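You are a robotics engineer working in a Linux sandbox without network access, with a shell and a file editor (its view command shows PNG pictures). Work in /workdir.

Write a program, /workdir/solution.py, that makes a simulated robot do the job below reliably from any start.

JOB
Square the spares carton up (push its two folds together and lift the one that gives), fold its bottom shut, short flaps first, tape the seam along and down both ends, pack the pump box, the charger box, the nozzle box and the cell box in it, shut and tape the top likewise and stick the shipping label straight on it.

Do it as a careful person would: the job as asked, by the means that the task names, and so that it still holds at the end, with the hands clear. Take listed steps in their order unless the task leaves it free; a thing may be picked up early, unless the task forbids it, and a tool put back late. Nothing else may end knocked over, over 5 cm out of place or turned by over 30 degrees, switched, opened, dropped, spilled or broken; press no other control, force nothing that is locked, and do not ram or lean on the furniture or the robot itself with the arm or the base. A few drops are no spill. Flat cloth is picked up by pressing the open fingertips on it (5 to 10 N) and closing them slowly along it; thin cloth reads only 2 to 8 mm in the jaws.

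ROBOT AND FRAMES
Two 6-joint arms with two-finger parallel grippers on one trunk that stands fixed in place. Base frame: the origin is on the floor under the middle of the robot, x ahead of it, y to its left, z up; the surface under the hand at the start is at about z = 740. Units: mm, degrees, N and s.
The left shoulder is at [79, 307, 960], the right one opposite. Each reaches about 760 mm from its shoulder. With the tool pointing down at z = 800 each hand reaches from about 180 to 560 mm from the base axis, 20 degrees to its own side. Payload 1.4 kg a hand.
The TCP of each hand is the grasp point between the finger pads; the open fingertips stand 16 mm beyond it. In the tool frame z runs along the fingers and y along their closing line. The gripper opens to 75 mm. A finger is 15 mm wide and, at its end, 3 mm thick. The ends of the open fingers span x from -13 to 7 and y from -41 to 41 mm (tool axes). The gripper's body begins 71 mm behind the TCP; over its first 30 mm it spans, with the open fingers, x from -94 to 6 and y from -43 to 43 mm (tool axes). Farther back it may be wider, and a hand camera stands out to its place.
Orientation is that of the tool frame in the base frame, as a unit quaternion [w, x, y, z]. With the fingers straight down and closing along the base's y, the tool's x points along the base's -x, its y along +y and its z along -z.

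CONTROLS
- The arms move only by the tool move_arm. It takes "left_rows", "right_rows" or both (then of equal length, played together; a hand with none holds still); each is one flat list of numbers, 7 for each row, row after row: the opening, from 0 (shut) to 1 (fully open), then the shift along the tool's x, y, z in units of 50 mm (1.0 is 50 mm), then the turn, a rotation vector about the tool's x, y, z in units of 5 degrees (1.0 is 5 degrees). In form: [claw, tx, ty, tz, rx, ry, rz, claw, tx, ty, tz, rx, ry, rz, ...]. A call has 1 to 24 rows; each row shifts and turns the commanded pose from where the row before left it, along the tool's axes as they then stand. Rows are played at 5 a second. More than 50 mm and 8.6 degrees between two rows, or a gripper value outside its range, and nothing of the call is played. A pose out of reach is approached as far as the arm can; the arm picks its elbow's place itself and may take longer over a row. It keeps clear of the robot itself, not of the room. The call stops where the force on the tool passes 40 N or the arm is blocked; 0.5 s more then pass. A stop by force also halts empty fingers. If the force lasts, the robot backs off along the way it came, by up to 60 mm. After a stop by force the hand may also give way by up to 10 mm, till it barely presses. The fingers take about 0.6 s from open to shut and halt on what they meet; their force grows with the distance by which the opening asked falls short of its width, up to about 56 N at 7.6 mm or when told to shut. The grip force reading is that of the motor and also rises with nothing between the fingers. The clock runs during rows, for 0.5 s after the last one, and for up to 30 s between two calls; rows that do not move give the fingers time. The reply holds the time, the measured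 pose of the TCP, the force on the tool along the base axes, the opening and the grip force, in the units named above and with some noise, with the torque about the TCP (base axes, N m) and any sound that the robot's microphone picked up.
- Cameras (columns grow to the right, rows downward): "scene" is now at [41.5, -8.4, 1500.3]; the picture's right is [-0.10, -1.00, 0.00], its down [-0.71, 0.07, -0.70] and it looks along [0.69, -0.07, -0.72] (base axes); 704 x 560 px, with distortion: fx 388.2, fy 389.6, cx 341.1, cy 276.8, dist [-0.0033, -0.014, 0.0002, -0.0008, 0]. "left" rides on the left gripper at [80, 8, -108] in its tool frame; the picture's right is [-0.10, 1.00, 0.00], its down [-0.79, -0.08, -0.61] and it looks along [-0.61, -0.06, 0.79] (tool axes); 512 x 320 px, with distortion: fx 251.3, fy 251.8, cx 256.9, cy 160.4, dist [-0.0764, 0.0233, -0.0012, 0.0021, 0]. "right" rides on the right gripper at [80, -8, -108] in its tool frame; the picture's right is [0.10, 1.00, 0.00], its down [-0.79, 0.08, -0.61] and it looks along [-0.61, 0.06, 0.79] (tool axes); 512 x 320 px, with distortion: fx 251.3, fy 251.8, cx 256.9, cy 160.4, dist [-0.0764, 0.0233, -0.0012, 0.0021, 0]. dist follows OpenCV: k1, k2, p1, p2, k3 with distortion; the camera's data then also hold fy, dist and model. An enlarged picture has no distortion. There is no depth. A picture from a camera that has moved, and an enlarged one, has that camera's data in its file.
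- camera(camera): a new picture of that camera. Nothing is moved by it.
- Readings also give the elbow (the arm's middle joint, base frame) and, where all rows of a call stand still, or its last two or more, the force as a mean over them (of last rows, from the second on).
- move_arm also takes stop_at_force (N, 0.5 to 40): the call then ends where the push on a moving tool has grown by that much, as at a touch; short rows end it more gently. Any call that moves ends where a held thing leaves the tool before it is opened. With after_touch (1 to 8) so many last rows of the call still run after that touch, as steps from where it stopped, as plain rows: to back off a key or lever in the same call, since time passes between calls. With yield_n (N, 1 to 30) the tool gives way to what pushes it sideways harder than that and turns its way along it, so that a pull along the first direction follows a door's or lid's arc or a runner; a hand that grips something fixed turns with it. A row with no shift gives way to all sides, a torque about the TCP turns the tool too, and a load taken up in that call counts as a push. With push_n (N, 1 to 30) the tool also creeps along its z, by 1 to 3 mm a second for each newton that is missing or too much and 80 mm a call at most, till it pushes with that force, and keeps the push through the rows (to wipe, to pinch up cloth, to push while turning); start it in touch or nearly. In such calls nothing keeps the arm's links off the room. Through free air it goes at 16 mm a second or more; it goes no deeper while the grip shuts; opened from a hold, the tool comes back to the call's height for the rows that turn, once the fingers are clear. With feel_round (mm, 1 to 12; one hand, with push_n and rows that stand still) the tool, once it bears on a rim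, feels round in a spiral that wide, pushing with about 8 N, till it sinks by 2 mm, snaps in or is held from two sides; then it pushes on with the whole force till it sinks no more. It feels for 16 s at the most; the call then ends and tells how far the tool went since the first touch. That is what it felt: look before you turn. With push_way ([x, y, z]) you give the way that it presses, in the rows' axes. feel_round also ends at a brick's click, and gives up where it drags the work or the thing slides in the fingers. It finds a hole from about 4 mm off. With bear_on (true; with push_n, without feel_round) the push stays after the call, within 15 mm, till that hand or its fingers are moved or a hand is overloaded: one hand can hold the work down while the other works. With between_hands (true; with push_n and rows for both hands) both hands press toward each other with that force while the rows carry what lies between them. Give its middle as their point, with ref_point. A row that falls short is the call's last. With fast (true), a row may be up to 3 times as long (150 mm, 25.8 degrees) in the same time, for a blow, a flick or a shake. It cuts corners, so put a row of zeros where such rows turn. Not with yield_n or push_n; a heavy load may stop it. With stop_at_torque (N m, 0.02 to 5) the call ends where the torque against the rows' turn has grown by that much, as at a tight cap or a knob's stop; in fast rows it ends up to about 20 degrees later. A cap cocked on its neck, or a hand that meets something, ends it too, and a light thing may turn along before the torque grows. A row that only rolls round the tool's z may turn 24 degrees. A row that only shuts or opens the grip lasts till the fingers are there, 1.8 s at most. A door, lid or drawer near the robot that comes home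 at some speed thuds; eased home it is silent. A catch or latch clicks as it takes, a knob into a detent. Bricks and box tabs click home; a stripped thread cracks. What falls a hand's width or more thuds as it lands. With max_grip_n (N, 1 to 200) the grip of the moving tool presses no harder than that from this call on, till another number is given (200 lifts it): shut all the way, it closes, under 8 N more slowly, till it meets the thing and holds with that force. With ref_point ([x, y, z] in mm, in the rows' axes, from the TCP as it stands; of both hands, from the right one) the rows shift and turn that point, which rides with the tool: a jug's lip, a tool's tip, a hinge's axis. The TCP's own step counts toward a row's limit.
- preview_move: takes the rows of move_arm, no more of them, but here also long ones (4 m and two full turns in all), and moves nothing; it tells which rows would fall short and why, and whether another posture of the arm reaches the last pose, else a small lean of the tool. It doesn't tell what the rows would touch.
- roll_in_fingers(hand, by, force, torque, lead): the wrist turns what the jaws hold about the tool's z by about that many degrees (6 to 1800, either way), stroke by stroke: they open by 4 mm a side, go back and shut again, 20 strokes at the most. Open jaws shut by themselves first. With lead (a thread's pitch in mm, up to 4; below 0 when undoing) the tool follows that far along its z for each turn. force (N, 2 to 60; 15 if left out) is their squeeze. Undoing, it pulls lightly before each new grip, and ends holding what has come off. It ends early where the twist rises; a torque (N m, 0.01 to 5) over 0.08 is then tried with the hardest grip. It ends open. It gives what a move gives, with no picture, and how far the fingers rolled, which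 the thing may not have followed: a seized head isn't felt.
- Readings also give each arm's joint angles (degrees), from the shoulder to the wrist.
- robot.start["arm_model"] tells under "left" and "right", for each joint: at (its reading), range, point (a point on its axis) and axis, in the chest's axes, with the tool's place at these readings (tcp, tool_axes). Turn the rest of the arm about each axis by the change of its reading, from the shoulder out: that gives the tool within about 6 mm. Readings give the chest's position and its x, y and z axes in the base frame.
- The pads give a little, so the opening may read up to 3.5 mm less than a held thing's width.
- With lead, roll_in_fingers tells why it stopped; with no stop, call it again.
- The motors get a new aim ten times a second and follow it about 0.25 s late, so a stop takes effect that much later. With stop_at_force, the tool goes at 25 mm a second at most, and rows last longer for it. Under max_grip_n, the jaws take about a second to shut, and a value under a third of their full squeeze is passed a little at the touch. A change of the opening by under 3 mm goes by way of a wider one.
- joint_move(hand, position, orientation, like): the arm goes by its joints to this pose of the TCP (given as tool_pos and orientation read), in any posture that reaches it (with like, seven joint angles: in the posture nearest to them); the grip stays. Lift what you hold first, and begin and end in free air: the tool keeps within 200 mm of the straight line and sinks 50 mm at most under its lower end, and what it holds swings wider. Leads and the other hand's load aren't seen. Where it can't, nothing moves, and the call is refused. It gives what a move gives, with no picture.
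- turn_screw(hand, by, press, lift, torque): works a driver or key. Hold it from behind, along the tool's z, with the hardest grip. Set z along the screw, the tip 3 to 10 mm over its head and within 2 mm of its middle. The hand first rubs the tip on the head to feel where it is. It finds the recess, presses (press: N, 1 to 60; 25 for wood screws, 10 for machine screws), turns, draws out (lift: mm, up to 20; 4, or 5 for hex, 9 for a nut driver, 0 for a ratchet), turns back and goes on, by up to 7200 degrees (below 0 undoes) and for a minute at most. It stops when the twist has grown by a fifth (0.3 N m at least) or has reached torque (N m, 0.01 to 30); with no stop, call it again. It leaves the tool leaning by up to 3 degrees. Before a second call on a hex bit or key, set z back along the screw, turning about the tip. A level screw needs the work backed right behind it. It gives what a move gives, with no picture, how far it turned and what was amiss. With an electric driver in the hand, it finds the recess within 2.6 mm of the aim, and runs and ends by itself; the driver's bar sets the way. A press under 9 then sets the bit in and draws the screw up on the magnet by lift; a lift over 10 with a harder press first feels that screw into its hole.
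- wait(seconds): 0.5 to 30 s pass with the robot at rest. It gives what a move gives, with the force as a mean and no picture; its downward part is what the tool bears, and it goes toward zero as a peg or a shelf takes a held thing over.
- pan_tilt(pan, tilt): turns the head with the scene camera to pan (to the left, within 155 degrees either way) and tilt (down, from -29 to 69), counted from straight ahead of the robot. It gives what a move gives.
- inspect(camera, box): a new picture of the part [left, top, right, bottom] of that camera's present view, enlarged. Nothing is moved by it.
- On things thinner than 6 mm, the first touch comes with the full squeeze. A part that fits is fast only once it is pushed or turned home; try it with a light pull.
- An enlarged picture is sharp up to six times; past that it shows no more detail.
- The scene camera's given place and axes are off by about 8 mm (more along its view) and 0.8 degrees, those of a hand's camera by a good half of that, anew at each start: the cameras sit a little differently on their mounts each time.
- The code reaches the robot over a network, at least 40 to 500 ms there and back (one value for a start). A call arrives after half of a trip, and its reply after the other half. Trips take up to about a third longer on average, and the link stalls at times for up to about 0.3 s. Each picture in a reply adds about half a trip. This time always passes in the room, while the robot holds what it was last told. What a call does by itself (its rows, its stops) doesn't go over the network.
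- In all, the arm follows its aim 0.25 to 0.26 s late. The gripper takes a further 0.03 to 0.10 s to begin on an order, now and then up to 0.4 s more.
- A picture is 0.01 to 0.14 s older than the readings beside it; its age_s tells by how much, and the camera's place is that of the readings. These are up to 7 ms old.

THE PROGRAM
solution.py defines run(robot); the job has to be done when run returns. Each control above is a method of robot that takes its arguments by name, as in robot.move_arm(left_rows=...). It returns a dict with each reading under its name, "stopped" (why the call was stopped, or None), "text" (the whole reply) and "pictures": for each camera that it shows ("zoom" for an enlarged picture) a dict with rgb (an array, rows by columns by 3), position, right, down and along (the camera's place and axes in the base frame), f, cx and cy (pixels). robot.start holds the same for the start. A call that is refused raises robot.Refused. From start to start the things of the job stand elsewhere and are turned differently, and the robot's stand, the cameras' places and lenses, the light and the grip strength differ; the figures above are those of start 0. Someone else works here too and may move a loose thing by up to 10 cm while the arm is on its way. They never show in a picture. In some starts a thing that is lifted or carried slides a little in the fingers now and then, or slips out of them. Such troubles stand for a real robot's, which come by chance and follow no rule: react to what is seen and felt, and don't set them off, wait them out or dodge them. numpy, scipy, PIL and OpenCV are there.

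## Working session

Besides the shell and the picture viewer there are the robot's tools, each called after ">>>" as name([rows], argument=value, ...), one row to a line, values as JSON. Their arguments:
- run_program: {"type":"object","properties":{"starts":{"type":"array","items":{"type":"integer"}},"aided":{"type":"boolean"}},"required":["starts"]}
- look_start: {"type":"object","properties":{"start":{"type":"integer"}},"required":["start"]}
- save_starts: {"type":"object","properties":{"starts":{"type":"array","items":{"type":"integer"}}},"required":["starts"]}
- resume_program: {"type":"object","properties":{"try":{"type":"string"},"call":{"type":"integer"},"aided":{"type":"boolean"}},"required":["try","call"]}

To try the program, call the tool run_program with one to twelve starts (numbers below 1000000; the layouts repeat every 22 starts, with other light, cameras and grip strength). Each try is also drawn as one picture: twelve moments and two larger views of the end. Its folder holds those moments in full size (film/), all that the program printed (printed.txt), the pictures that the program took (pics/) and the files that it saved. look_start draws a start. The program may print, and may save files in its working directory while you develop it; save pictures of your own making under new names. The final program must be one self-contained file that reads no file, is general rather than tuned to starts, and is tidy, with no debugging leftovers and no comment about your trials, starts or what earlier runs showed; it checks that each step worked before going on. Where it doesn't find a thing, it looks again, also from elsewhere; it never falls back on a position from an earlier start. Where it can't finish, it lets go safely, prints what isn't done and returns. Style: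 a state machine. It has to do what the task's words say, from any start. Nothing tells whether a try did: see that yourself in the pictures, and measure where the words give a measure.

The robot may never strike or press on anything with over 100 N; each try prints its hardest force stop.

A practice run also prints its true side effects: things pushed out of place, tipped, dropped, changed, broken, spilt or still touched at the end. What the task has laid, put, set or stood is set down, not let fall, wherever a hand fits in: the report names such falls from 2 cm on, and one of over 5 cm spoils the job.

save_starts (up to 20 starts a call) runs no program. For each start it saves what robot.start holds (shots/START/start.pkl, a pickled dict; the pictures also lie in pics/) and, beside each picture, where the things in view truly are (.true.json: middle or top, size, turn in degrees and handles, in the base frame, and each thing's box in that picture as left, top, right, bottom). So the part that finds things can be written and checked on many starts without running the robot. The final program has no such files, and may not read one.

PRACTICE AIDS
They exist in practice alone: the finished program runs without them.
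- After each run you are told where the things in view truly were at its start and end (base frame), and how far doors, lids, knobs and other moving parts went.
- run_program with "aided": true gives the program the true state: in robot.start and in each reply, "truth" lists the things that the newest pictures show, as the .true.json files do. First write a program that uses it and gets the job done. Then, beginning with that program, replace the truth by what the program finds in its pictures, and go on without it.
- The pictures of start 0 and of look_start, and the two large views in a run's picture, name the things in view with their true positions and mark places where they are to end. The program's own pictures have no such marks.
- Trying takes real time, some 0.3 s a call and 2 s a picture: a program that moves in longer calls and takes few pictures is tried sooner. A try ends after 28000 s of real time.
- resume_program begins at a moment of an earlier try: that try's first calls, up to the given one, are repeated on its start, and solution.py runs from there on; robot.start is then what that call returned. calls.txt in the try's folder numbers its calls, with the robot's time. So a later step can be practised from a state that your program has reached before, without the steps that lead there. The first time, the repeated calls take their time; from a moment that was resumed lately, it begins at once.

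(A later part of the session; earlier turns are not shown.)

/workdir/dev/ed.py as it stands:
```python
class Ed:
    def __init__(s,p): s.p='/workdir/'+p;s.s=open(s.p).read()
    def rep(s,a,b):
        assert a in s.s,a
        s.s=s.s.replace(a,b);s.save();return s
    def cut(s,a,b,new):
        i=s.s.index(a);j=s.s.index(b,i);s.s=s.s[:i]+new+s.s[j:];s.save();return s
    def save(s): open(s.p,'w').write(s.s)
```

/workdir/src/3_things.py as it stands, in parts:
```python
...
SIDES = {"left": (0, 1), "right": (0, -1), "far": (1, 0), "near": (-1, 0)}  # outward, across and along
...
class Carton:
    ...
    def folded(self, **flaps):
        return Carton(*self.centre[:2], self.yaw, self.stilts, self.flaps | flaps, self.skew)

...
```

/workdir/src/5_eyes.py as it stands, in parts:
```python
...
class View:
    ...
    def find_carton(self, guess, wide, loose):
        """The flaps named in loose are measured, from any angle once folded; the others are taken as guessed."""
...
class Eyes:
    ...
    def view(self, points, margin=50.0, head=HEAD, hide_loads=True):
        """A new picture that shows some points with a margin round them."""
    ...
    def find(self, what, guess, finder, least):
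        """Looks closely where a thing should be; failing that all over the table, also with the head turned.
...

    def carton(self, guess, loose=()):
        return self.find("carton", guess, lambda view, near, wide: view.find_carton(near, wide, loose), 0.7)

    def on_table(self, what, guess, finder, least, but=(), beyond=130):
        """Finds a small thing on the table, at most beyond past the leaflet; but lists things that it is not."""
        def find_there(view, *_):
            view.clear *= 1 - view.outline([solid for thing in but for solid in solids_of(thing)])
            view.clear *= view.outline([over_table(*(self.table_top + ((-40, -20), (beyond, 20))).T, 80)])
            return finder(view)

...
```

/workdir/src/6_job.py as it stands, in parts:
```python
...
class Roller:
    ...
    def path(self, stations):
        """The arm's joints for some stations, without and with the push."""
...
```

```bash
cd /workdir && export OMP_NUM_THREADS=1 OPENBLAS_NUM_THREADS=1 && python - <<'E'
import sys;sys.path.insert(0,'dev')
from ed import Ed
Ed('src/5_eyes.py').rep('''    def carton(self, guess, loose=()):
        return self.find("carton", guess, lambda view, near, wide: view.find_carton(near, wide, loose), 0.7)
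''','''    def carton(self, guess, loose=()):
        """The standing carton; where it is not found with the flaps as guessed, all of them are measured."""
        try:
            return self.find("carton", guess, lambda view, near, wide: view.find_carton(near, wide, loose), 0.7)
        except Unseen:
            if len(loose) == len(SIDES):
                raise
            return self.carton(guess.folded(**dict.fromkeys(SIDES, 90)), tuple(SIDES))
''')
E
cp -r src dev/src_bak9; python dev/build.py RECOVER=6 LOOKS=False MAXREP=12 && (timeout 250 python dev/mock.py 8 > /tmp/m8.txt 2>&1 & timeout 250 python dev/mock.py 2 > /tmp/m2.txt 2>&1; wait); tail -n 12 /tmp/m8.txt /tmp/m2.txt | cut -c1-260; cat dev/hooks.py
```

```text
==> /tmp/m8.txt <==
  plan crease_short l 0.12 (-58,54)-(-58,54)
  plan crease_short r 0.11 (49,54)-(49,54)
  plan swivel_carton l 0.05 (-94,16)-(-94,16) r 0.21 (61,42)-(71,45)
  plan fold_pair l 0.46 (-97,0)-(-68,39) r 0.12 (35,16)-(63,38)
  plan tape l 0.04 (-58,47)-(-59,47)
  plan tape l 0.86 (-114,21)-(-114,21)
  plan label l 0.01 (1,11)-(0,11)
  plan stick l 0.55 (-59,23)-(-59,23) r 0.01 (51,75)-(51,75)
  plan stick_label r 0.01 (51,75)-(51,75)
  plan press_label r 0.01 (-59,79)-(-59,79)
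The job is done.
8 [ 420. -270.] 1718s 626calls 35cpu 

==> /tmp/m2.txt <==
  plan crease_short l 0.12 (-54,54)-(-54,54)
  plan crease_short r 0.11 (53,54)-(53,54)
  plan swivel_carton l 0.05 (-93,16)-(-93,16) r 0.16 (66,29)-(75,45)
  plan fold_pair l 0.27 (-96,7)-(-66,39) r 0.07 (34,36)-(27,58)
  plan tape l 0.03 (-57,54)-(-57,54)
  plan tape l 0.59 (-107,33)-(-107,33)
  plan label l 0.10 (0,11)-(0,11)
  plan stick l 0.55 (-57,23)-(-57,23) r 0.01 (56,75)-(56,75)
  plan stick_label r 0.01 (56,75)-(56,75)
  plan press_label r 0.01 (-57,79)-(-57,79)
The job is done.
2 [ 420. -240.] 1900s 704calls 61cpu 
# ================= DEV HOOKS
import pickle, time, builtins, sys, traceback
LOG=[]
def print(*a,**k):
    if not LOG: LOG.append(open('log.txt','w'))
    builtins.print(*a,**k,file=LOG[0],flush=True)
    t=' '.join(map(str,a))
    if len(a)==1 and not k and t[:1] not in ' +-T' and '(' not in t[:4] or t.startswith(('The ','Not done')): builtins.print(int(NOW[0]),t[:70])
NOW=[0]
np.set_printoptions(precision=1,suppress=True,linewidth=190)
class Proxy:
    def __init__(s,r): s.r=r;s.start=r.start;s.Refused=r.Refused;s.truth={};s.t=r.start.get('t',0);s.n=0;s.last=r.start;s.eat(r.start)
    def eat(s,x):
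        s.t=NOW[0]=x.get('t',s.t);s.last=x
        if 'truth' in x:
            T=x['truth'];T=T['things'] if isinstance(T,dict) else T
            s.fresh=set()
            for t in T: s.truth[t['name']]=dict(t,at=s.t)
        if x.get('stopped'): print('  !! stop',s.t,x['stopped'][:75],x.get('left_contact_force'),x.get('right_contact_force'))
        for l in x.get('text','').split('\n'):
            if 'out of reach' in l: print('  !!',l[:200])
        return x
    def __getattr__(s,k):
        f=getattr(s.r,k)
        def g(**kw): s.n+=1;return s.eat(f(**kw))
        return g
def dump(o,seen):
    if isinstance(o,tuple) and o and isinstance(o[0],type): return '@skip'
    if isinstance(o,(Proxy,)): return ('@proxy',)
    if isinstance(o,View): return None
    if o is NO_LOAD: return ('@noload',)
    if o is TAPING_GRIP: return ('@tg',)
    if isinstance(o,Grip) and o in CARRYING_GRIPS: return ('@cg',CARRYING_GRIPS.index(o))
    if isinstance(o,Arm) and id(o) in seen: return ('@arm',o.name)
    if isinstance(o,Body) and id(o) in seen: return ('@body',)
    if isinstance(o,tuple) and hasattr(o,'_fields'): return ('@nt',type(o).__name__,[dump(v,seen) for v in o])
    if isinstance(o,Counter): return o
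    if isinstance(o,dict): return ('@dict',[(dump(k,seen),dump(v,seen)) for k,v in o.items()])
    if isinstance(o,(list,tuple)): return ('@'+type(o).__name__,[dump(v,seen) for v in o])
    if type(o).__module__==Job.__module__ and hasattr(o,'__dict__'):
        seen.add(id(o));return ('@obj',type(o).__name__,{k:dump(v,seen) for k,v in o.__dict__.items()})
    return o
def undump(o,job,proxy):
    if not(isinstance(o,tuple) and o and isinstance(o[0],str) and o[0][0]=='@'): return o
    u=lambda v:undump(v,job,proxy);k=o[0]
    if k=='@proxy': return proxy
    if k=='@noload': return NO_LOAD
    if k=='@tg': return TAPING_GRIP
    if k=='@cg': return CARRYING_GRIPS[o[1]]
    if k=='@arm': return getattr(job.body,o[1])
    if k=='@body': return job.body
    if k=='@nt': return globals()[o[1]](*map(u,o[2]))
    if k=='@dict': return {u(a):u(b) for a,b in o[1]}
    if k=='@list': return [u(v) for v in o[1]]
    if k=='@tuple': return tuple(u(v) for v in o[1])
    C=globals()[o[1]]
    x={'Job':job,'DevJob':job,'Body':job.body,'Eyes':job.eyes,'DevEyes':job.eyes}.get(o[1]) or (getattr(job.body,o[2]['name']) if o[1]=='Arm' else C.__new__(C))
    for a,b in o[2].items():
        if not(isinstance(b,str) and b=='@skip'): setattr(x,a,u(b))
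    return x
def tval(P,n):
    t=P.truth.get(n);return t
def true_carton(P,guess):
    t={k[14:]:v for k,v in P.truth.items() if k.startswith('spares carton') and 'centre' in v};c=lambda n:vec(*t[n]['centre'])
    if isinstance(guess,Tube):
        w=max((k for k in t if k.endswith('wall')),key=lambda k:t[k]['at']);ang=t[w]['now'] if 'back' not in w else 180-t[w]['now']
        if guess.shut:
            f=t[''];yaw=guess.yaw+wrap(f['yaw']+90-guess.yaw,90);return Tube(*c('')[:2],yaw,90,True)
        if '' in t: return Tube(*c('')[:2],t['']['yaw']+90,ang)
        k=Tube(0,0,heading(c('left top flap')-c('left bottom flap')),ang)
        return Tube(*(c('back wall')-k.slope()*2*HALF_WIDTH)[:2],k.yaw,ang)
    up='top' if not guess.stilts else 'bottom';new=max(v['at'] for v in t.values())
    if t['']['at']<new-0.01: print('   (front wall is old)')
    yaw=guess.yaw+wrap(t['']['yaw']+90-guess.yaw,180);ex=yawed(yaw)[:,0];m=1 if (c('')-guess.centre)@ex<0 else -1
    C=c('')+ex*m*HALF_WIDTH;names={'left':'left','right':'right','front':'near' if m>0 else 'far','back':'far' if m>0 else 'near'}
    fl=dict(guess.flaps)
    for k,n in names.items():
        if f'{k} {up} flap' in t: fl[n]=t[f'{k} {up} flap']['now']
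    return Carton(*C[:2],yaw,guess.stilts,fl)
def cstr(c):
    if isinstance(c,Tube): return 'tube %s yaw %.1f ang %.1f'%(c.foot[:2],c.yaw,c.angle)
    return 'carton %s yaw %.1f '%(c.centre[:2],c.yaw)+' '.join('%s %.0f'%(k[0],v) for k,v in c.flaps.items())
def brief(P):
    t={k[14:]:v for k,v in P.truth.items() if k.startswith('spares carton') and 'centre' in v}
    if not t: return ''
    new=max(v['at'] for v in t.values());t={k:v for k,v in t.items() if v['at']==new}
    s=' '.join('%s=%g'%(''.join(w[0] for w in k.split()),v['now']) for k,v in sorted(t.items()) if 'now' in v and abs(v['now'])>2.5 and k not in('back wall','right wall'))
    f=t.get('');return (('%s y%g t%g '%(f['centre'],f['yaw'],f['tilt'])) if f else '')+s+(' (old)' if new<P.t-0.01 else '')
def cs(c): return np.r_[c.foot[:2],c.yaw,c.angle] if isinstance(c,Tube) else np.r_[c.centre[:2],c.yaw,list(c.flaps.values())]
class DevEyes(Eyes):
    def tr(s,n):
        P=s.body.robot;t=P.truth.get(n);return t if t and t['at']>=P.t-0.01 else None
    def err(s,n,c,yaw,dy=0,per=180):
        t=s.tr(n);return '%s(%.0f %.0f %.0f%s)'%(n[:3],*(c[:2]-vec(*t['centre'][:2])),wrap(yaw-t['yaw']-dy,per),' TILT%g'%t['tilt'] if t.get('tilt') else '') if t else '%s[%.0f %.0f %.0f]'%(n[:3],*c[:2],yaw)
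    def view(s,*a,**k):
        v=Eyes.view(s,*a,**k);s.dev_view=v;return v
    def table(s):
        r=Eyes.table(s);print('  table',vec(*r[0]),r[1].ravel(),end=' ');return r
    def label(s,g): l=Eyes.label(s,g);print(s.err('shipping label',l.centre,heading(l.axes[:,0]),90,360),end=' ');return l
    def stuck_label(s,c):
        l=Eyes.stuck_label(s,c);print('  label',(l.centre-c.top)@c.axes,'%.1f'%wrap(heading(l.axes[:,0])-c.yaw-90,180),s.err('shipping label',l.centre,heading(l.axes[:,0]),90));return l
    def gun(s,g): r=Eyes.gun(s,g);print(s.err('red tape gun',r.centre,r.yaw,0,360),end=' ');return r
    def box(s,n,g,but=()): r=Eyes.box(s,n,g,but);print(s.err(n+' box',r.centre,heading(r.axes[:,0])),end='\n' if n=='cell' else ' ');return r
    def packed_box(s,n,g,c):
        r=Eyes.packed_box(s,n,g,c);print('  packed',r and s.err(n+' box',r.centre,heading(r.axes[:,0])));return r
    def told(s,g,c):
        try: e='err %s'%(cs(c)-cs(true_carton(s.body.robot,g or c))).round().astype(int)
        except Exception: e=''
        print('  see',cstr(c),e,end='\n' if g else ' ')
        if LOOKS: pickle.dump((dump(g,set()),dump(c,set()),dict(s.body.robot.truth),s.mount,s.tone,s.body.robot.last['pictures']['zoom'],s.dev_view.clear.astype(np.uint8)),open('see_%06.1f.pkl'%s.body.robot.t,'wb'))
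        return c
    def carton(s,g,loose=()): return s.told(g,Eyes.carton(s,g,loose))
    def tube(s,g): return s.told(g,Eyes.tube(s,g))
    def sight(s,arm,on_table=False):
        p=arm.tip();ok=Eyes.sight(s,arm,on_table);d=np.linalg.norm(arm.tip()-p);print(('T' if on_table else '+') if ok else '-',end='%.1f'%d if d>.5 else '');return ok
    def taped(s,c):
        r=Eyes.taped(s,c);v=s.dev_view;print('  tape',100*np.array([v.share(v.blue,[p-c.across*52,p+c.across*52])-v.share(v.blue,[p]) for p in c.seam_patches()]));return r
    def missing(s,things):
        r=Eyes.missing(s,things)
        if r: print('  missing',r)
        return r
    def calibrate(s):
        m=Eyes.calibrate(s);print(' cal %d'%m,s.mount,*(['%s %s %s'%(a.base-Arm(a.name).base,rotation_vector(a.tilt)[:2],a.offsets) for a in s.body.arms] if s.sightings[-1][-1] else []));return m
class Halt(Exception): pass
class DevJob(Job):
    def come_clear(s):
        if isinstance(sys.exc_info()[1],(ValueError,IndexError)): print('  EXC',traceback.format_exc()[-900:])
        s.troubles=getattr(s,'troubles',0)+1
        if s.troubles>RECOVER: raise Halt()
        Job.come_clear(s)
    def note(s,what,plans):
        what=what or sys._getframe(2).f_code.co_name
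        print('  plan',what,' '.join('%s %.2f (%d,%d)-(%d,%d)'%(a.name[0],p.cost,*[v for R in(a.pose(p.free[0])[1],a.pose(p.free[-1])[1]) for v in(heading(R[:,2]),-math.degrees(math.asin(R[2,2]*.99999)))]) for a,p in plans.items()))
    def trace(s,*w):
        if w[0]=='gun':
            A=s.right;o,G=TAPING_GRIP.thing_pose(*A.pose());c,R=w[1].thing_pose(*A.pose());t=s.eyes.tr('red tape gun');ax=s.carton.axes
            print('  gun seen-model roller',(c+R@ROLLER-o-G@ROLLER)@ax,'rot',rotation_vector(R@G.T)@ax,'true-seen',t and (t['centre']-c)@ax)
            return
        if w[0]=='pop' and (VERBOSE is True or 'pop' in VERBOSE):
            print('   ',*['%.1f'%x if isinstance(x,float) else x for x in w],*['%s tip%s F%s lag %.0f/%.0f/%.0f'%(a.name[0],a.tip(),a.push(a.tip()),np.linalg.norm(a.pose(a.told)[0]-a.pose()[0]),np.linalg.norm(rotation_vector(a.pose(a.told)[1].T@a.pose()[1])),np.abs(a.told-a.read).max()) for a in s.body.arms],brief(s.body.robot));return
        if w[0] in('grip','set','load') and w[1]!='gun' and (VERBOSE is True or w[0] in VERBOSE):
            A=[a for a in s.body.arms if np.abs(a.told-PARKED).max()>8][-1];t=s.body.robot.truth.get(w[1]+' box');p,R=A.pose()
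            if t: print('   ',*w,'tcp',p,'box-in-tool',(vec(*t['centre'])-p)@R,'dyaw %.1f'%wrap(t['yaw']-heading(R[:,0]),180),'tilt',t.get('tilt'),'F',A.push(p),'' if t['at']==s.body.robot.t else 'old')
            return
        if VERBOSE is True or w[0] in VERBOSE: print('   ',*['%.1f'%x if isinstance(x,float) else x for x in w],*['%s%s'%(a.name[0],a.push(a.tip())) for a in s.body.arms if np.abs(a.told-PARKED).max()>8],brief(s.body.robot))
def roll_trace(s,st):
    A=s.arm;o,G=s.grip.thing_pose(*A.pose());ro=o+G@ROLLER;c=s.carton;r=lambda v:' '.join('%.0f'%x for x in v)
    print('    roll',r(st),'|',r((ro-c.top)@c.axes),'| F',A.push(ro)@c.axes,'sh',r(s.shift),'| ao',r(s.aim_off),s.body.robot.last.get('heard') or '',brief(s.body.robot)[:26])
Roller.trace=roll_trace
def patch(job):
    if CALFROM:
        d=pickle.load(open(CALFROM,'rb'));job.eyes.sightings=[(getattr(job.body,s[0]),*s[1:]) for s in d];job.eyes.calibrate()
    if job.eyes.table_top is None: job.eyes.table_top=job.table
    job.eyes.head=None;job.eyes.turn_head(HEAD)
def run(robot):
    P=Proxy(robot);job=DevJob(P)
    job.eyes=DevEyes(job.body)
    state=job.start;saves=[]
    if RESUME:
        saves=[x for x in pickle.load(open(f'/workdir/runs/{RESUME}/states.pkl','rb')) if x[0]<=P.t+0.05]
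        t,name,d,truth=saves.pop();undump(d,job,P);P.truth=truth|P.truth;state=getattr(job,STATE or name);job.body.take(robot.start);patch(job);print('resume',t,P.t,name)
    n=0;count={}
    try:
        while state and state.__name__!=UNTIL:
            saves.append((P.t,state.__name__,dump(job,set()),dict(P.truth)));pickle.dump(saves,open('states.pkl','wb'))
            count[state.__name__]=count.get(state.__name__,0)+1
            if count[state.__name__]>MAXREP+8*(state.__name__=='pack'): print('too many '+state.__name__);break
            print('==',state.__name__,int(P.t),end=' ' if VERBOSE==() else '\n')
            state=job.step(state)
    except Halt: print('HALT')
    except Exception: print('CRASH',1);builtins.print(traceback.format_exc()[-600:])
    saves.append((P.t,state.__name__ if state else 'end',dump(job,set()),dict(P.truth)));pickle.dump(saves,open('states.pkl','wb'))
```

```bash
cd /workdir && for d in runs/10[01]* runs/09[6-9]*; do f=$(ls -tr $d/pics 2>/dev/null| head -1); echo $d $(stat -c %w $d | cut -c12-19) $(stat -c %y $d/pics/$f 2>/dev/null| cut -c12-19) $(stat -c %y $d/log.txt 2>/dev/null| cut -c12-19) $(stat -c %y $d/calls.txt | cut -c12-19) $(tail -1 $d/calls.txt | cut -c1-20); done; df -h /workdir | tail -1; du -sh runs
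```

```text
runs/100_start19 12:03:43 00:00:00 12:05:38 00:00:00 505 1026.0 s camera
runs/101_start222 12:22:14 00:00:00 12:37:22 00:00:00 584 882.7 s inspect
runs/101_start224 12:22:13 00:00:00 13:03:22 00:00:00 1179 2406.1 s inspec
runs/101_start225 12:21:49 00:00:00 12:57:11 00:00:00 1106 2605.3 s inspec
runs/101_start228 12:21:49 00:00:00 12:58:46 00:00:00 1298 2570.4 s inspec
runs/101_start229 12:21:49 00:00:00 12:47:51 00:00:00 824 1607.0 s move_ar
runs/101_start236 12:22:17 00:00:00 12:57:36 00:00:00 1165 2556.9 s inspec
runs/101_start239 12:21:49 00:00:00 12:44:05 00:00:00 807 1560.9 s move_ar
runs/101_start240 12:22:11 00:00:00 12:53:12 00:00:00 1128 2131.8 s inspec
runs/096_start9 11:22:15 00:00:00 11:35:48 00:00:00 543 1118.7 s inspect
runs/097_start19 11:38:29 00:00:00 11:48:57 00:00:00 456 940.4 s move_arm
runs/098_start19 11:51:00 00:00:00 11:52:12 00:00:00 489 1001.0 s move_ar
runs/099_start19 11:54:47 00:00:00 12:02:04 00:00:00 658 1390.3 s move_ar
/dev/vda        252G   13G   69G  16% /
12G	runs
```

>>> run_program(starts=[332,334,338,339,349,330,331,333,336,337,340,341], aided=true)

```text
start 332: the program ran to its end; ended at 2250 s after 1118 calls; force stops 3, the hardest at 40 N; side effects: none; picture: runs/104_start332/film.png
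truly, at the start (base frame, mm): spares carton middle [475.0, -200.0, 742.0], turned -90.0 degrees; pump box middle [365.0, 12.0, 757.0], turned -88.0 degrees; spares carton inside top [430.0, -200.0, 828.0], turned -90.0 degrees; charger box middle [526.0, -37.0, 757.0], turned -163.0 degrees; nozzle box middle [481.0, 88.0, 754.0], turned 75.0 degrees; cell box middle [428.0, -34.0, 751.0], turned -80.0 degrees; shipping label middle [715.0, 10.0, 815.0], turned -90.0 degrees; folded teal t-shirt middle [357.0, 346.0, 769.0], turned -89.0 degrees; spares carton front bottom flap middle [381.0, -200.0, 742.0], turned to 0.0 degrees (shut 90.0, open 0.0); spares carton left bottom flap middle [385.0, -165.0, 749.0], turned to 0.0 degrees (shut 90.0, open 0.0); folded teal t-shirt middle [365.0, 337.0, 749.0], turned -91.0 degrees; spares carton back bottom flap middle [381.0, -370.0, 752.0], turned to 0.0 degrees (shut 90.0, open 0.0); spares carton left wall middle [475.0, -165.0, 749.0], turned to 2.0 degrees (shut 90.0, open 0.0); spares carton back wall middle [475.0, -370.0, 752.0], turned to 178.0 degrees (shut 90.0, open 0.0); spares carton left top flap middle [565.0, -165.0, 749.0], turned to 0.0 degrees (shut 90.0, open 0.0); spares carton front top flap middle [569.0, -200.0, 742.0], turned to 0.0 degrees (shut 90.0, open 0.0)
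truly, at the end (base frame, mm): spares carton middle [489.0, -109.0, 792.0], turned -58.0 degrees; pump box middle [471.0, -118.0, 764.0], turned 121.0 degrees; charger box middle [371.0, -188.0, 763.0], turned 122.0 degrees; nozzle box middle [422.0, -150.0, 757.0], turned 122.0 degrees; cell box middle [421.0, -153.0, 782.0], turned -55.0 degrees; shipping label middle [453.0, -138.0, 845.0], turned -149.0 degrees; folded teal t-shirt middle [357.0, 346.0, 769.0], turned -89.0 degrees; folded teal t-shirt middle [365.0, 337.0, 749.0], turned -91.0 degrees
truly, parts that move: spares carton front bottom flap turns from 90 (shut) to 0 (open) degrees: 0 at the start, -0.4 to 90.4 on the way, 90 at the end; spares carton left bottom flap turns from 90 (shut) to 0 (open) degrees: 0 at the start, 0 to 156.3 on the way, 89.7 at the end; spares carton back bottom flap turns from 90 (shut) to 0 (open) degrees: 0 at the start, 0 to 90.4 on the way, 90 at the end; spares carton left wall turns from 90 (shut) to 0 (open) degrees: 2 at the start, 2 to 135 on the way, 90.2 at the end; spares carton back wall turns from 90 (shut) to 0 (open) degrees: 178 at the start, 45 to 178 on the way, 89.8 at the end; spares carton left top flap turns from 90 (shut) to 0 (open) degrees: 0 at the start, 0 to 165 on the way, 90.2 at the end; spares carton front top flap turns from 90 (shut) to 0 (open) degrees: 0 at the start, 0 to 90.3 on the way, 90.2 at the end; spares carton back top flap turns from 90 (shut) to 0 (open) degrees: 0 at the start, -1.7 to 90.3 on the way, 89.8 at the end
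280 pop_open: the pump is in the way
387 raise_walls: the cell is in the way
465 raise_walls: stopped in row 6 (left hand): the force on the tool passe
482 raise_walls: the charger is in the way
2248 The job is done.

start 334: the program ran to its end; ended at 2275 s after 972 calls; force stops 1, the hardest at 40 N; side effects: sp nozzle is still touched; picture: runs/104_start334/film.png
truly, at the start (base frame, mm): spares carton middle [346.0, -161.0, 742.0], turned -79.0 degrees; pump box middle [272.0, 39.0, 757.0], turned -68.0 degrees; spares carton inside top [302.0, -169.0, 828.0], turned -79.0 degrees; charger box middle [419.0, 122.0, 757.0], turned -94.0 degrees; nozzle box middle [417.0, 27.0, 754.0], turned 23.0 degrees; cell box middle [304.0, 132.0, 751.0], turned 8.0 degrees; shipping label middle [610.0, 112.0, 815.0], turned -112.0 degrees; spares carton left wall middle [339.0, -127.0, 749.0], turned to 2.0 degrees (shut 90.0, open 0.0); spares carton front bottom flap middle [254.0, -178.0, 742.0], turned to 0.0 degrees (shut 90.0, open 0.0); spares carton left bottom flap middle [251.0, -143.0, 749.0], turned to 0.0 degrees (shut 90.0, open 0.0); spares carton back wall middle [377.0, -328.0, 752.0], turned to 178.0 degrees (shut 90.0, open 0.0); spares carton front top flap middle [438.0, -144.0, 742.0], turned to 0.0 degrees (shut 90.0, open 0.0); spares carton left top flap middle [428.0, -110.0, 749.0], turned to 0.0 degrees (shut 90.0, open 0.0); spares carton back bottom flap middle [285.0, -345.0, 752.0], turned to 0.0 degrees (shut 90.0, open 0.0); spares carton back top flap middle [469.0, -311.0, 752.0], turned to 0.0 degrees (shut 90.0, open 0.0); carton leaflet middle [635.0, -226.0, 873.0], turned -91.0 degrees
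truly, at the end (base frame, mm): spares carton middle [452.0, -182.0, 792.0], turned -94.0 degrees; pump box middle [431.0, -189.0, 764.0], turned -94.0 degrees; spares carton inside top [365.0, -176.0, 748.0], turned -94.0 degrees; charger box middle [309.0, -169.0, 764.0], turned 90.0 degrees; nozzle box middle [383.0, -177.0, 981.0], turned 75.0 degrees; cell box middle [304.0, 132.0, 751.0], turned 8.0 degrees; shipping label middle [610.0, 112.0, 815.0], turned -112.0 degrees; spares carton front top flap middle [453.0, -182.0, 886.0], turned to -1.2 degrees (shut 90.0, open 0.0); spares carton back top flap middle [279.0, -171.0, 886.0], turned to 0.4 degrees (shut 90.0, open 0.0); spares carton right top flap middle [357.0, -298.0, 882.0], turned to 0.0 degrees (shut 90.0, open 0.0); spares carton left top flap middle [373.0, -55.0, 882.0], turned to 0.3 degrees (shut 90.0, open 0.0); spares carton back wall middle [278.0, -171.0, 793.0], turned to 90.4 degrees (shut 90.0, open 0.0); spares carton right wall middle [357.0, -298.0, 792.0], turned to 89.6 degrees (shut 90.0, open 0.0); spares carton left wall middle [373.0, -55.0, 792.0], turned to 89.6 degrees (shut 90.0, open 0.0); spares carton front bottom flap middle [409.0, -179.0, 742.0], turned to 90.0 degrees (shut 90.0, open 0.0); spares carton back bottom flap middle [321.0, -174.0, 742.0], turned to 90.0 degrees (shut 90.0, open 0.0)
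truly, parts that move: spares carton left wall turns from 90 (shut) to 0 (open) degrees: 2 at the start, 2 to 135 on the way, 89.6 at the end; spares carton front bottom flap turns from 90 (shut) to 0 (open) degrees: 0 at the start, -1.5 to 90.5 on the way, 90 at the end; spares carton left bottom flap turns from 90 (shut) to 0 (open) degrees: 0 at the start, 0 to 156.6 on the way, 89.7 at the end; spares carton back wall turns from 90 (shut) to 0 (open) degrees: 178 at the start, 45 to 178 on the way, 90.4 at the end; spares carton front top flap turns from 90 (shut) to 0 (open) degrees: 0 at the start, -1.9 to 2.6 on the way, -1.2 at the end; spares carton left top flap turns from 90 (shut) to 0 (open) degrees: 0 at the start, 0 to 0.3 on the way, 0.3 at the end; spares carton back bottom flap turns from 90 (shut) to 0 (open) degrees: 0 at the start, -1.5 to 90.4 on the way, 90 at the end; spares carton back top flap turns from 90 (shut) to 0 (open) degrees: 0 at the start, -1.3 to 1.1 on the way, 0.4 at the end
418 pop_open: the gun is in the way
1799 pack: something is in the way inside the carton
1872 pack: something is in the way inside the carton
1981 pack: something is in the way inside the carton
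2054 pack: something is in the way inside the carton
2128 pack: something is in the way inside the carton
2202 pack: something is in the way inside the carton
2274 pack: something is in the way inside the carton
2274 HALT

start 338: the program ran to its end; ended at 2629 s after 1330 calls; force stops 0; side effects: sp gun is still touched; picture: runs/104_start338/film.png
truly, at the start (base frame, mm): pump box middle [347.0, -13.0, 757.0], turned 74.0 degrees; spares carton inside top [360.0, -278.0, 828.0], turned -86.0 degrees; charger box middle [539.0, -60.0, 757.0], turned -71.0 degrees; nozzle box middle [573.0, 29.0, 754.0], turned 173.0 degrees; cell box middle [432.0, -56.0, 751.0], turned 47.0 degrees; shipping label middle [731.0, 32.0, 815.0], turned -89.0 degrees; spares carton left bottom flap middle [312.0, -246.0, 749.0], turned to 0.0 degrees (shut 90.0, open 0.0); folded teal t-shirt middle [357.0, 296.0, 769.0], turned -89.0 degrees; spares carton front bottom flap middle [311.0, -282.0, 742.0], turned to 0.0 degrees (shut 90.0, open 0.0); spares carton left wall middle [401.0, -239.0, 749.0], turned to 2.0 degrees (shut 90.0, open 0.0); folded teal t-shirt middle [365.0, 287.0, 749.0], turned -91.0 degrees; spares carton left top flap middle [491.0, -232.0, 749.0], turned to 0.0 degrees (shut 90.0, open 0.0); spares carton front top flap middle [498.0, -267.0, 742.0], turned to 0.0 degrees (shut 90.0, open 0.0); spares carton back bottom flap middle [324.0, -451.0, 752.0], turned to 0.0 degrees (shut 90.0, open 0.0); spares carton back wall middle [417.0, -444.0, 752.0], turned to 178.0 degrees (shut 90.0, open 0.0); spares carton back top flap middle [511.0, -436.0, 752.0], turned to 0.0 degrees (shut 90.0, open 0.0)
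truly, at the end (base frame, mm): spares carton middle [488.0, -235.0, 792.0], turned -63.0 degrees; pump box middle [469.0, -246.0, 764.0], turned 117.0 degrees; charger box middle [360.0, -304.0, 764.0], turned 118.0 degrees; nozzle box middle [416.0, -274.0, 757.0], turned -62.0 degrees; cell box middle [416.0, -273.0, 782.0], turned 116.0 degrees; shipping label middle [731.0, 32.0, 815.0], turned -89.0 degrees; spares carton left top flap middle [376.0, -206.0, 837.0], turned to 92.6 degrees (shut 90.0, open 0.0); red tape gun middle [455.0, -365.0, 999.0], turned -29.0 degrees; spares carton front top flap middle [450.0, -255.0, 843.0], turned to 90.3 degrees (shut 90.0, open 0.0); spares carton left wall middle [355.0, -168.0, 792.0], turned to 89.1 degrees (shut 90.0, open 0.0); spares carton left bottom flap middle [376.0, -206.0, 745.0], turned to 89.7 degrees (shut 90.0, open 0.0); spares carton back top flap middle [373.0, -297.0, 843.0], turned to 90.4 degrees (shut 90.0, open 0.0); spares carton right top flap middle [447.0, -346.0, 836.0], turned to 93.5 degrees (shut 90.0, open 0.0); spares carton back wall middle [335.0, -317.0, 792.0], turned to 90.9 degrees (shut 90.0, open 0.0); spares carton right bottom flap middle [447.0, -346.0, 745.0], turned to 89.7 degrees (shut 90.0, open 0.0); spares carton right wall middle [468.0, -385.0, 792.0], turned to 89.1 degrees (shut 90.0, open 0.0)
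truly, parts that move: spares carton left bottom flap turns from 90 (shut) to 0 (open) degrees: 0 at the start, 0 to 158.5 on the way, 89.7 at the end; spares carton front bottom flap turns from 90 (shut) to 0 (open) degrees: 0 at the start, 0 to 90.5 on the way, 90 at the end; spares carton left wall turns from 90 (shut) to 0 (open) degrees: 2 at the start, 2 to 135 on the way, 89.1 at the end; spares carton left top flap turns from 90 (shut) to 0 (open) degrees: 0 at the start, 0 to 155.9 on the way, 92.6 at the end; spares carton front top flap turns from 90 (shut) to 0 (open) degrees: 0 at the start, -0.4 to 90.4 on the way, 90.3 at the end; spares carton back bottom flap turns from 90 (shut) to 0 (open) degrees: 0 at the start, 0 to 90.4 on the way, 90 at the end; spares carton back wall turns from 90 (shut) to 0 (open) degrees: 178 at the start, 45 to 178 on the way, 90.9 at the end; spares carton back top flap turns from 90 (shut) to 0 (open) degrees: 0 at the start, -0.7 to 90.5 on the way, 90.4 at the end
1357 pack: something is in the way inside the carton
1968 tape: stopped in row 15 (left hand): the arm was blocked (hand on some
2001 the seam is not taped all along
2093 tape: stopped in row 15 (left hand): the arm was blocked (hand on some
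2127 the seam is not taped all along
2219 tape: stopped in row 15 (left hand): the arm was blocked (hand on some
2252 the seam is not taped all along
2372 tape: stopped in row 15 (left hand): the arm was blocked (hand on some
2406 the seam is not taped all along
2500 tape: stopped in row 15 (left hand): the arm was blocked (hand on some
2534 the seam is not taped all along
2628 tape: stopped in row 15 (left hand): the arm was blocked (hand on some
2628 HALT

start 339: the program ran to its end; ended at 2405 s after 1112 calls; force stops 0; side effects: none; picture: runs/104_start339/film.png
truly, at the start (base frame, mm): spares carton middle [499.0, -205.0, 742.0], turned -95.0 degrees; pump box middle [515.0, -22.0, 757.0], turned -8.0 degrees; spares carton inside top [454.0, -201.0, 828.0], turned -95.0 degrees; charger box middle [648.0, -14.0, 757.0], turned 31.0 degrees; nozzle box middle [414.0, 59.0, 754.0], turned -49.0 degrees; cell box middle [587.0, 92.0, 751.0], turned -128.0 degrees; shipping label middle [773.0, 66.0, 815.0], turned -94.0 degrees; spares carton left bottom flap middle [412.0, -162.0, 749.0], turned to 0.0 degrees (shut 90.0, open 0.0); spares carton front bottom flap middle [405.0, -197.0, 742.0], turned to 0.0 degrees (shut 90.0, open 0.0); spares carton left wall middle [502.0, -170.0, 749.0], turned to 2.0 degrees (shut 90.0, open 0.0); spares carton back bottom flap middle [390.0, -366.0, 752.0], turned to 0.0 degrees (shut 90.0, open 0.0); folded teal t-shirt middle [407.0, 346.0, 769.0], turned -89.0 degrees; spares carton back wall middle [484.0, -374.0, 752.0], turned to 178.0 degrees (shut 90.0, open 0.0); folded teal t-shirt middle [415.0, 337.0, 749.0], turned -91.0 degrees; spares carton left top flap middle [591.0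, -178.0, 749.0], turned to 0.0 degrees (shut 90.0, open 0.0); spares carton front top flap middle [592.0, -213.0, 742.0], turned to 0.0 degrees (shut 90.0, open 0.0)
truly, at the end (base frame, mm): spares carton middle [510.0, -108.0, 792.0], turned -53.0 degrees; pump box middle [495.0, -121.0, 764.0], turned -53.0 degrees; charger box middle [396.0, -195.0, 764.0], turned -53.0 degrees; nozzle box middle [447.0, -159.0, 757.0], turned -51.0 degrees; cell box middle [446.0, -157.0, 782.0], turned 129.0 degrees; shipping label middle [479.0, -145.0, 845.0], turned -144.0 degrees
truly, parts that move: spares carton left bottom flap turns from 90 (shut) to 0 (open) degrees: 0 at the start, 0 to 149.8 on the way, 89.7 at the end; spares carton front bottom flap turns from 90 (shut) to 0 (open) degrees: 0 at the start, 0 to 90.3 on the way, 90 at the end; spares carton left wall turns from 90 (shut) to 0 (open) degrees: 2 at the start, 2 to 135 on the way, 88.4 at the end; spares carton back bottom flap turns from 90 (shut) to 0 (open) degrees: 0 at the start, 0 to 90.3 on the way, 89.9 at the end; spares carton back wall turns from 90 (shut) to 0 (open) degrees: 178 at the start, 45 to 178 on the way, 91.6 at the end; spares carton left top flap turns from 90 (shut) to 0 (open) degrees: 0 at the start, 0 to 152.2 on the way, 90.4 at the end; spares carton front top flap turns from 90 (shut) to 0 (open) degrees: 0 at the start, -0.2 to 90.3 on the way, 90.2 at the end; spares carton back top flap turns from 90 (shut) to 0 (open) degrees: 0 at the start, 0 to 90.3 on the way, 89.8 at the end
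380 raise_walls: the pump is in the way
1239 pack: the nozzle is in the way
2402 The job is done.

start 349: the program ran to its end; ended at 3105 s after 1442 calls; force stops 1, the hardest at 40 N; side effects: sp carton front top is still touched; sp gun is still touched; picture: runs/104_start349/film.png
truly, at the start (base frame, mm): spares carton middle [425.0, -200.0, 742.0], turned -90.0 degrees; pump box middle [318.0, 107.0, 757.0], turned 148.0 degrees; spares carton inside top [380.0, -200.0, 828.0], turned -90.0 degrees; charger box middle [556.0, -24.0, 757.0], turned -179.0 degrees; nozzle box middle [468.0, -1.0, 754.0], turned -90.0 degrees; cell box middle [390.0, 12.0, 751.0], turned -95.0 degrees; shipping label middle [665.0, 10.0, 815.0], turned -90.0 degrees; folded teal t-shirt middle [307.0, 346.0, 769.0], turned -89.0 degrees; spares carton front bottom flap middle [331.0, -200.0, 742.0], turned to 0.0 degrees (shut 90.0, open 0.0); spares carton back bottom flap middle [331.0, -370.0, 752.0], turned to 0.0 degrees (shut 90.0, open 0.0); spares carton left bottom flap middle [335.0, -165.0, 749.0], turned to 0.0 degrees (shut 90.0, open 0.0); folded teal t-shirt middle [315.0, 337.0, 749.0], turned -91.0 degrees; spares carton back wall middle [425.0, -370.0, 752.0], turned to 178.0 degrees (shut 90.0, open 0.0); spares carton left wall middle [425.0, -165.0, 749.0], turned to 2.0 degrees (shut 90.0, open 0.0); spares carton front top flap middle [519.0, -200.0, 742.0], turned to 0.0 degrees (shut 90.0, open 0.0); spares carton left top flap middle [515.0, -165.0, 749.0], turned to 0.0 degrees (shut 90.0, open 0.0)
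truly, at the end (base frame, mm): spares carton middle [452.0, -142.0, 792.0], turned -55.0 degrees; pump box middle [436.0, -154.0, 764.0], turned -55.0 degrees; charger box middle [332.0, -228.0, 764.0], turned -56.0 degrees; nozzle box middle [385.0, -188.0, 757.0], turned -55.0 degrees; cell box middle [386.0, -192.0, 782.0], turned 125.0 degrees; shipping label middle [665.0, 10.0, 815.0], turned -90.0 degrees; spares carton left top flap middle [335.0, -127.0, 837.0], turned to 93.4 degrees (shut 90.0, open 0.0); spares carton front top flap middle [416.0, -166.0, 843.0], turned to 90.4 degrees (shut 90.0, open 0.0); red tape gun middle [260.0, -14.0, 990.0], turned -55.0 degrees; spares carton left wall middle [310.0, -91.0, 792.0], turned to 90.2 degrees (shut 90.0, open 0.0); spares carton left bottom flap middle [335.0, -127.0, 745.0], turned to 89.7 degrees (shut 90.0, open 0.0); spares carton back top flap middle [344.0, -216.0, 843.0], turned to 90.3 degrees (shut 90.0, open 0.0); spares carton right top flap middle [425.0, -255.0, 837.0], turned to 93.1 degrees (shut 90.0, open 0.0); spares carton back wall middle [309.0, -240.0, 792.0], turned to 89.8 degrees (shut 90.0, open 0.0); spares carton right wall middle [450.0, -291.0, 792.0], turned to 90.2 degrees (shut 90.0, open 0.0); label feeder middle [691.0, 10.0, 777.0], turned -90.0 degrees
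truly, parts that move: spares carton front bottom flap turns from 90 (shut) to 0 (open) degrees: 0 at the start, 0 to 90.4 on the way, 90 at the end; spares carton back bottom flap turns from 90 (shut) to 0 (open) degrees: 0 at the start, 0 to 90.4 on the way, 90 at the end; spares carton left bottom flap turns from 90 (shut) to 0 (open) degrees: 0 at the start, 0 to 155.1 on the way, 89.7 at the end; spares carton back wall turns from 90 (shut) to 0 (open) degrees: 178 at the start, 45 to 178 on the way, 89.8 at the end; spares carton left wall turns from 90 (shut) to 0 (open) degrees: 2 at the start, 2 to 135 on the way, 90.2 at the end; spares carton front top flap turns from 90 (shut) to 0 (open) degrees: 0 at the start, -1.1 to 90.5 on the way, 90.4 at the end; spares carton left top flap turns from 90 (shut) to 0 (open) degrees: 0 at the start, 0 to 155.2 on the way, 93.4 at the end; spares carton back top flap turns from 90 (shut) to 0 (open) degrees: 0 at the start, -2.1 to 90.5 on the way, 90.3 at the end
382 raise_walls: the nozzle is in the way
426 raise_walls: the charger is in the way
2063 tape: the gun is held up
2112 the seam is not taped all along
2202 tape: the gun is held up
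2242 the seam is not taped all along
2370 tape: the gun is held up
2422 the seam is not taped all along
2555 tape: the gun is held up
2608 the seam is not taped all along
2744 tape: the gun is held up
2788 the seam is not taped all along
2922 tape: the gun is held up
2975 the seam is not taped all along
3105 tape: the gun is held up
3105 HALT

start 330: the program ran to its end; ended at 2391 s after 1170 calls; force stops 0; side effects: none; picture: runs/104_start330/film.png
truly, at the start (base frame, mm): spares carton middle [475.0, -250.0, 742.0], turned -90.0 degrees; pump box middle [453.0, 39.0, 757.0], turned 179.0 degrees; spares carton inside top [430.0, -250.0, 828.0], turned -90.0 degrees; charger box middle [632.0, 42.0, 757.0], turned -110.0 degrees; nozzle box middle [601.0, -76.0, 754.0], turned -162.0 degrees; cell box middle [438.0, -69.0, 751.0], turned 41.0 degrees; shipping label middle [715.0, -40.0, 815.0], turned -90.0 degrees; folded teal t-shirt middle [357.0, 296.0, 769.0], turned -89.0 degrees; folded teal t-shirt middle [365.0, 287.0, 749.0], turned -91.0 degrees; spares carton left bottom flap middle [385.0, -215.0, 749.0], turned to 0.0 degrees (shut 90.0, open 0.0); spares carton front bottom flap middle [381.0, -250.0, 742.0], turned to 0.0 degrees (shut 90.0, open 0.0); spares carton back bottom flap middle [381.0, -420.0, 752.0], turned to 0.0 degrees (shut 90.0, open 0.0); spares carton left wall middle [475.0, -215.0, 749.0], turned to 2.0 degrees (shut 90.0, open 0.0); spares carton back wall middle [475.0, -420.0, 752.0], turned to 178.0 degrees (shut 90.0, open 0.0); spares carton left top flap middle [565.0, -215.0, 749.0], turned to 0.0 degrees (shut 90.0, open 0.0); spares carton front top flap middle [569.0, -250.0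, 742.0], turned to 0.0 degrees (shut 90.0, open 0.0)
truly, at the end (base frame, mm): spares carton middle [525.0, -225.0, 792.0], turned -57.0 degrees; pump box middle [506.0, -234.0, 764.0], turned -58.0 degrees; charger box middle [402.0, -302.0, 764.0], turned -58.0 degrees; nozzle box middle [454.0, -266.0, 757.0], turned -58.0 degrees; cell box middle [456.0, -267.0, 782.0], turned 124.0 degrees; shipping label middle [487.0, -254.0, 845.0], turned -148.0 degrees; folded teal t-shirt middle [357.0, 296.0, 769.0], turned -89.0 degrees
truly, parts that move: spares carton left bottom flap turns from 90 (shut) to 0 (open) degrees: 0 at the start, 0 to 156 on the way, 89.7 at the end; spares carton front bottom flap turns from 90 (shut) to 0 (open) degrees: 0 at the start, -2.6 to 90.3 on the way, 90 at the end; spares carton back bottom flap turns from 90 (shut) to 0 (open) degrees: 0 at the start, -2.6 to 90.3 on the way, 90 at the end; spares carton left wall turns from 90 (shut) to 0 (open) degrees: 2 at the start, 2 to 135 on the way, 91.6 at the end; spares carton back wall turns from 90 (shut) to 0 (open) degrees: 178 at the start, 45 to 178 on the way, 88.4 at the end; spares carton left top flap turns from 90 (shut) to 0 (open) degrees: 0 at the start, 0 to 152.7 on the way, 91.5 at the end; spares carton front top flap turns from 90 (shut) to 0 (open) degrees: 0 at the start, -1 to 90.3 on the way, 90.3 at the end; spares carton back top flap turns from 90 (shut) to 0 (open) degrees: 0 at the start, -0.6 to 90.4 on the way, 89.9 at the end
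834 fetch_gun: what a hand held has slipped from it
2389 The job is done.

start 331: the program ran to its end; ended at 2332 s after 1015 calls; force stops 0; side effects: none; picture: runs/104_start331/film.png
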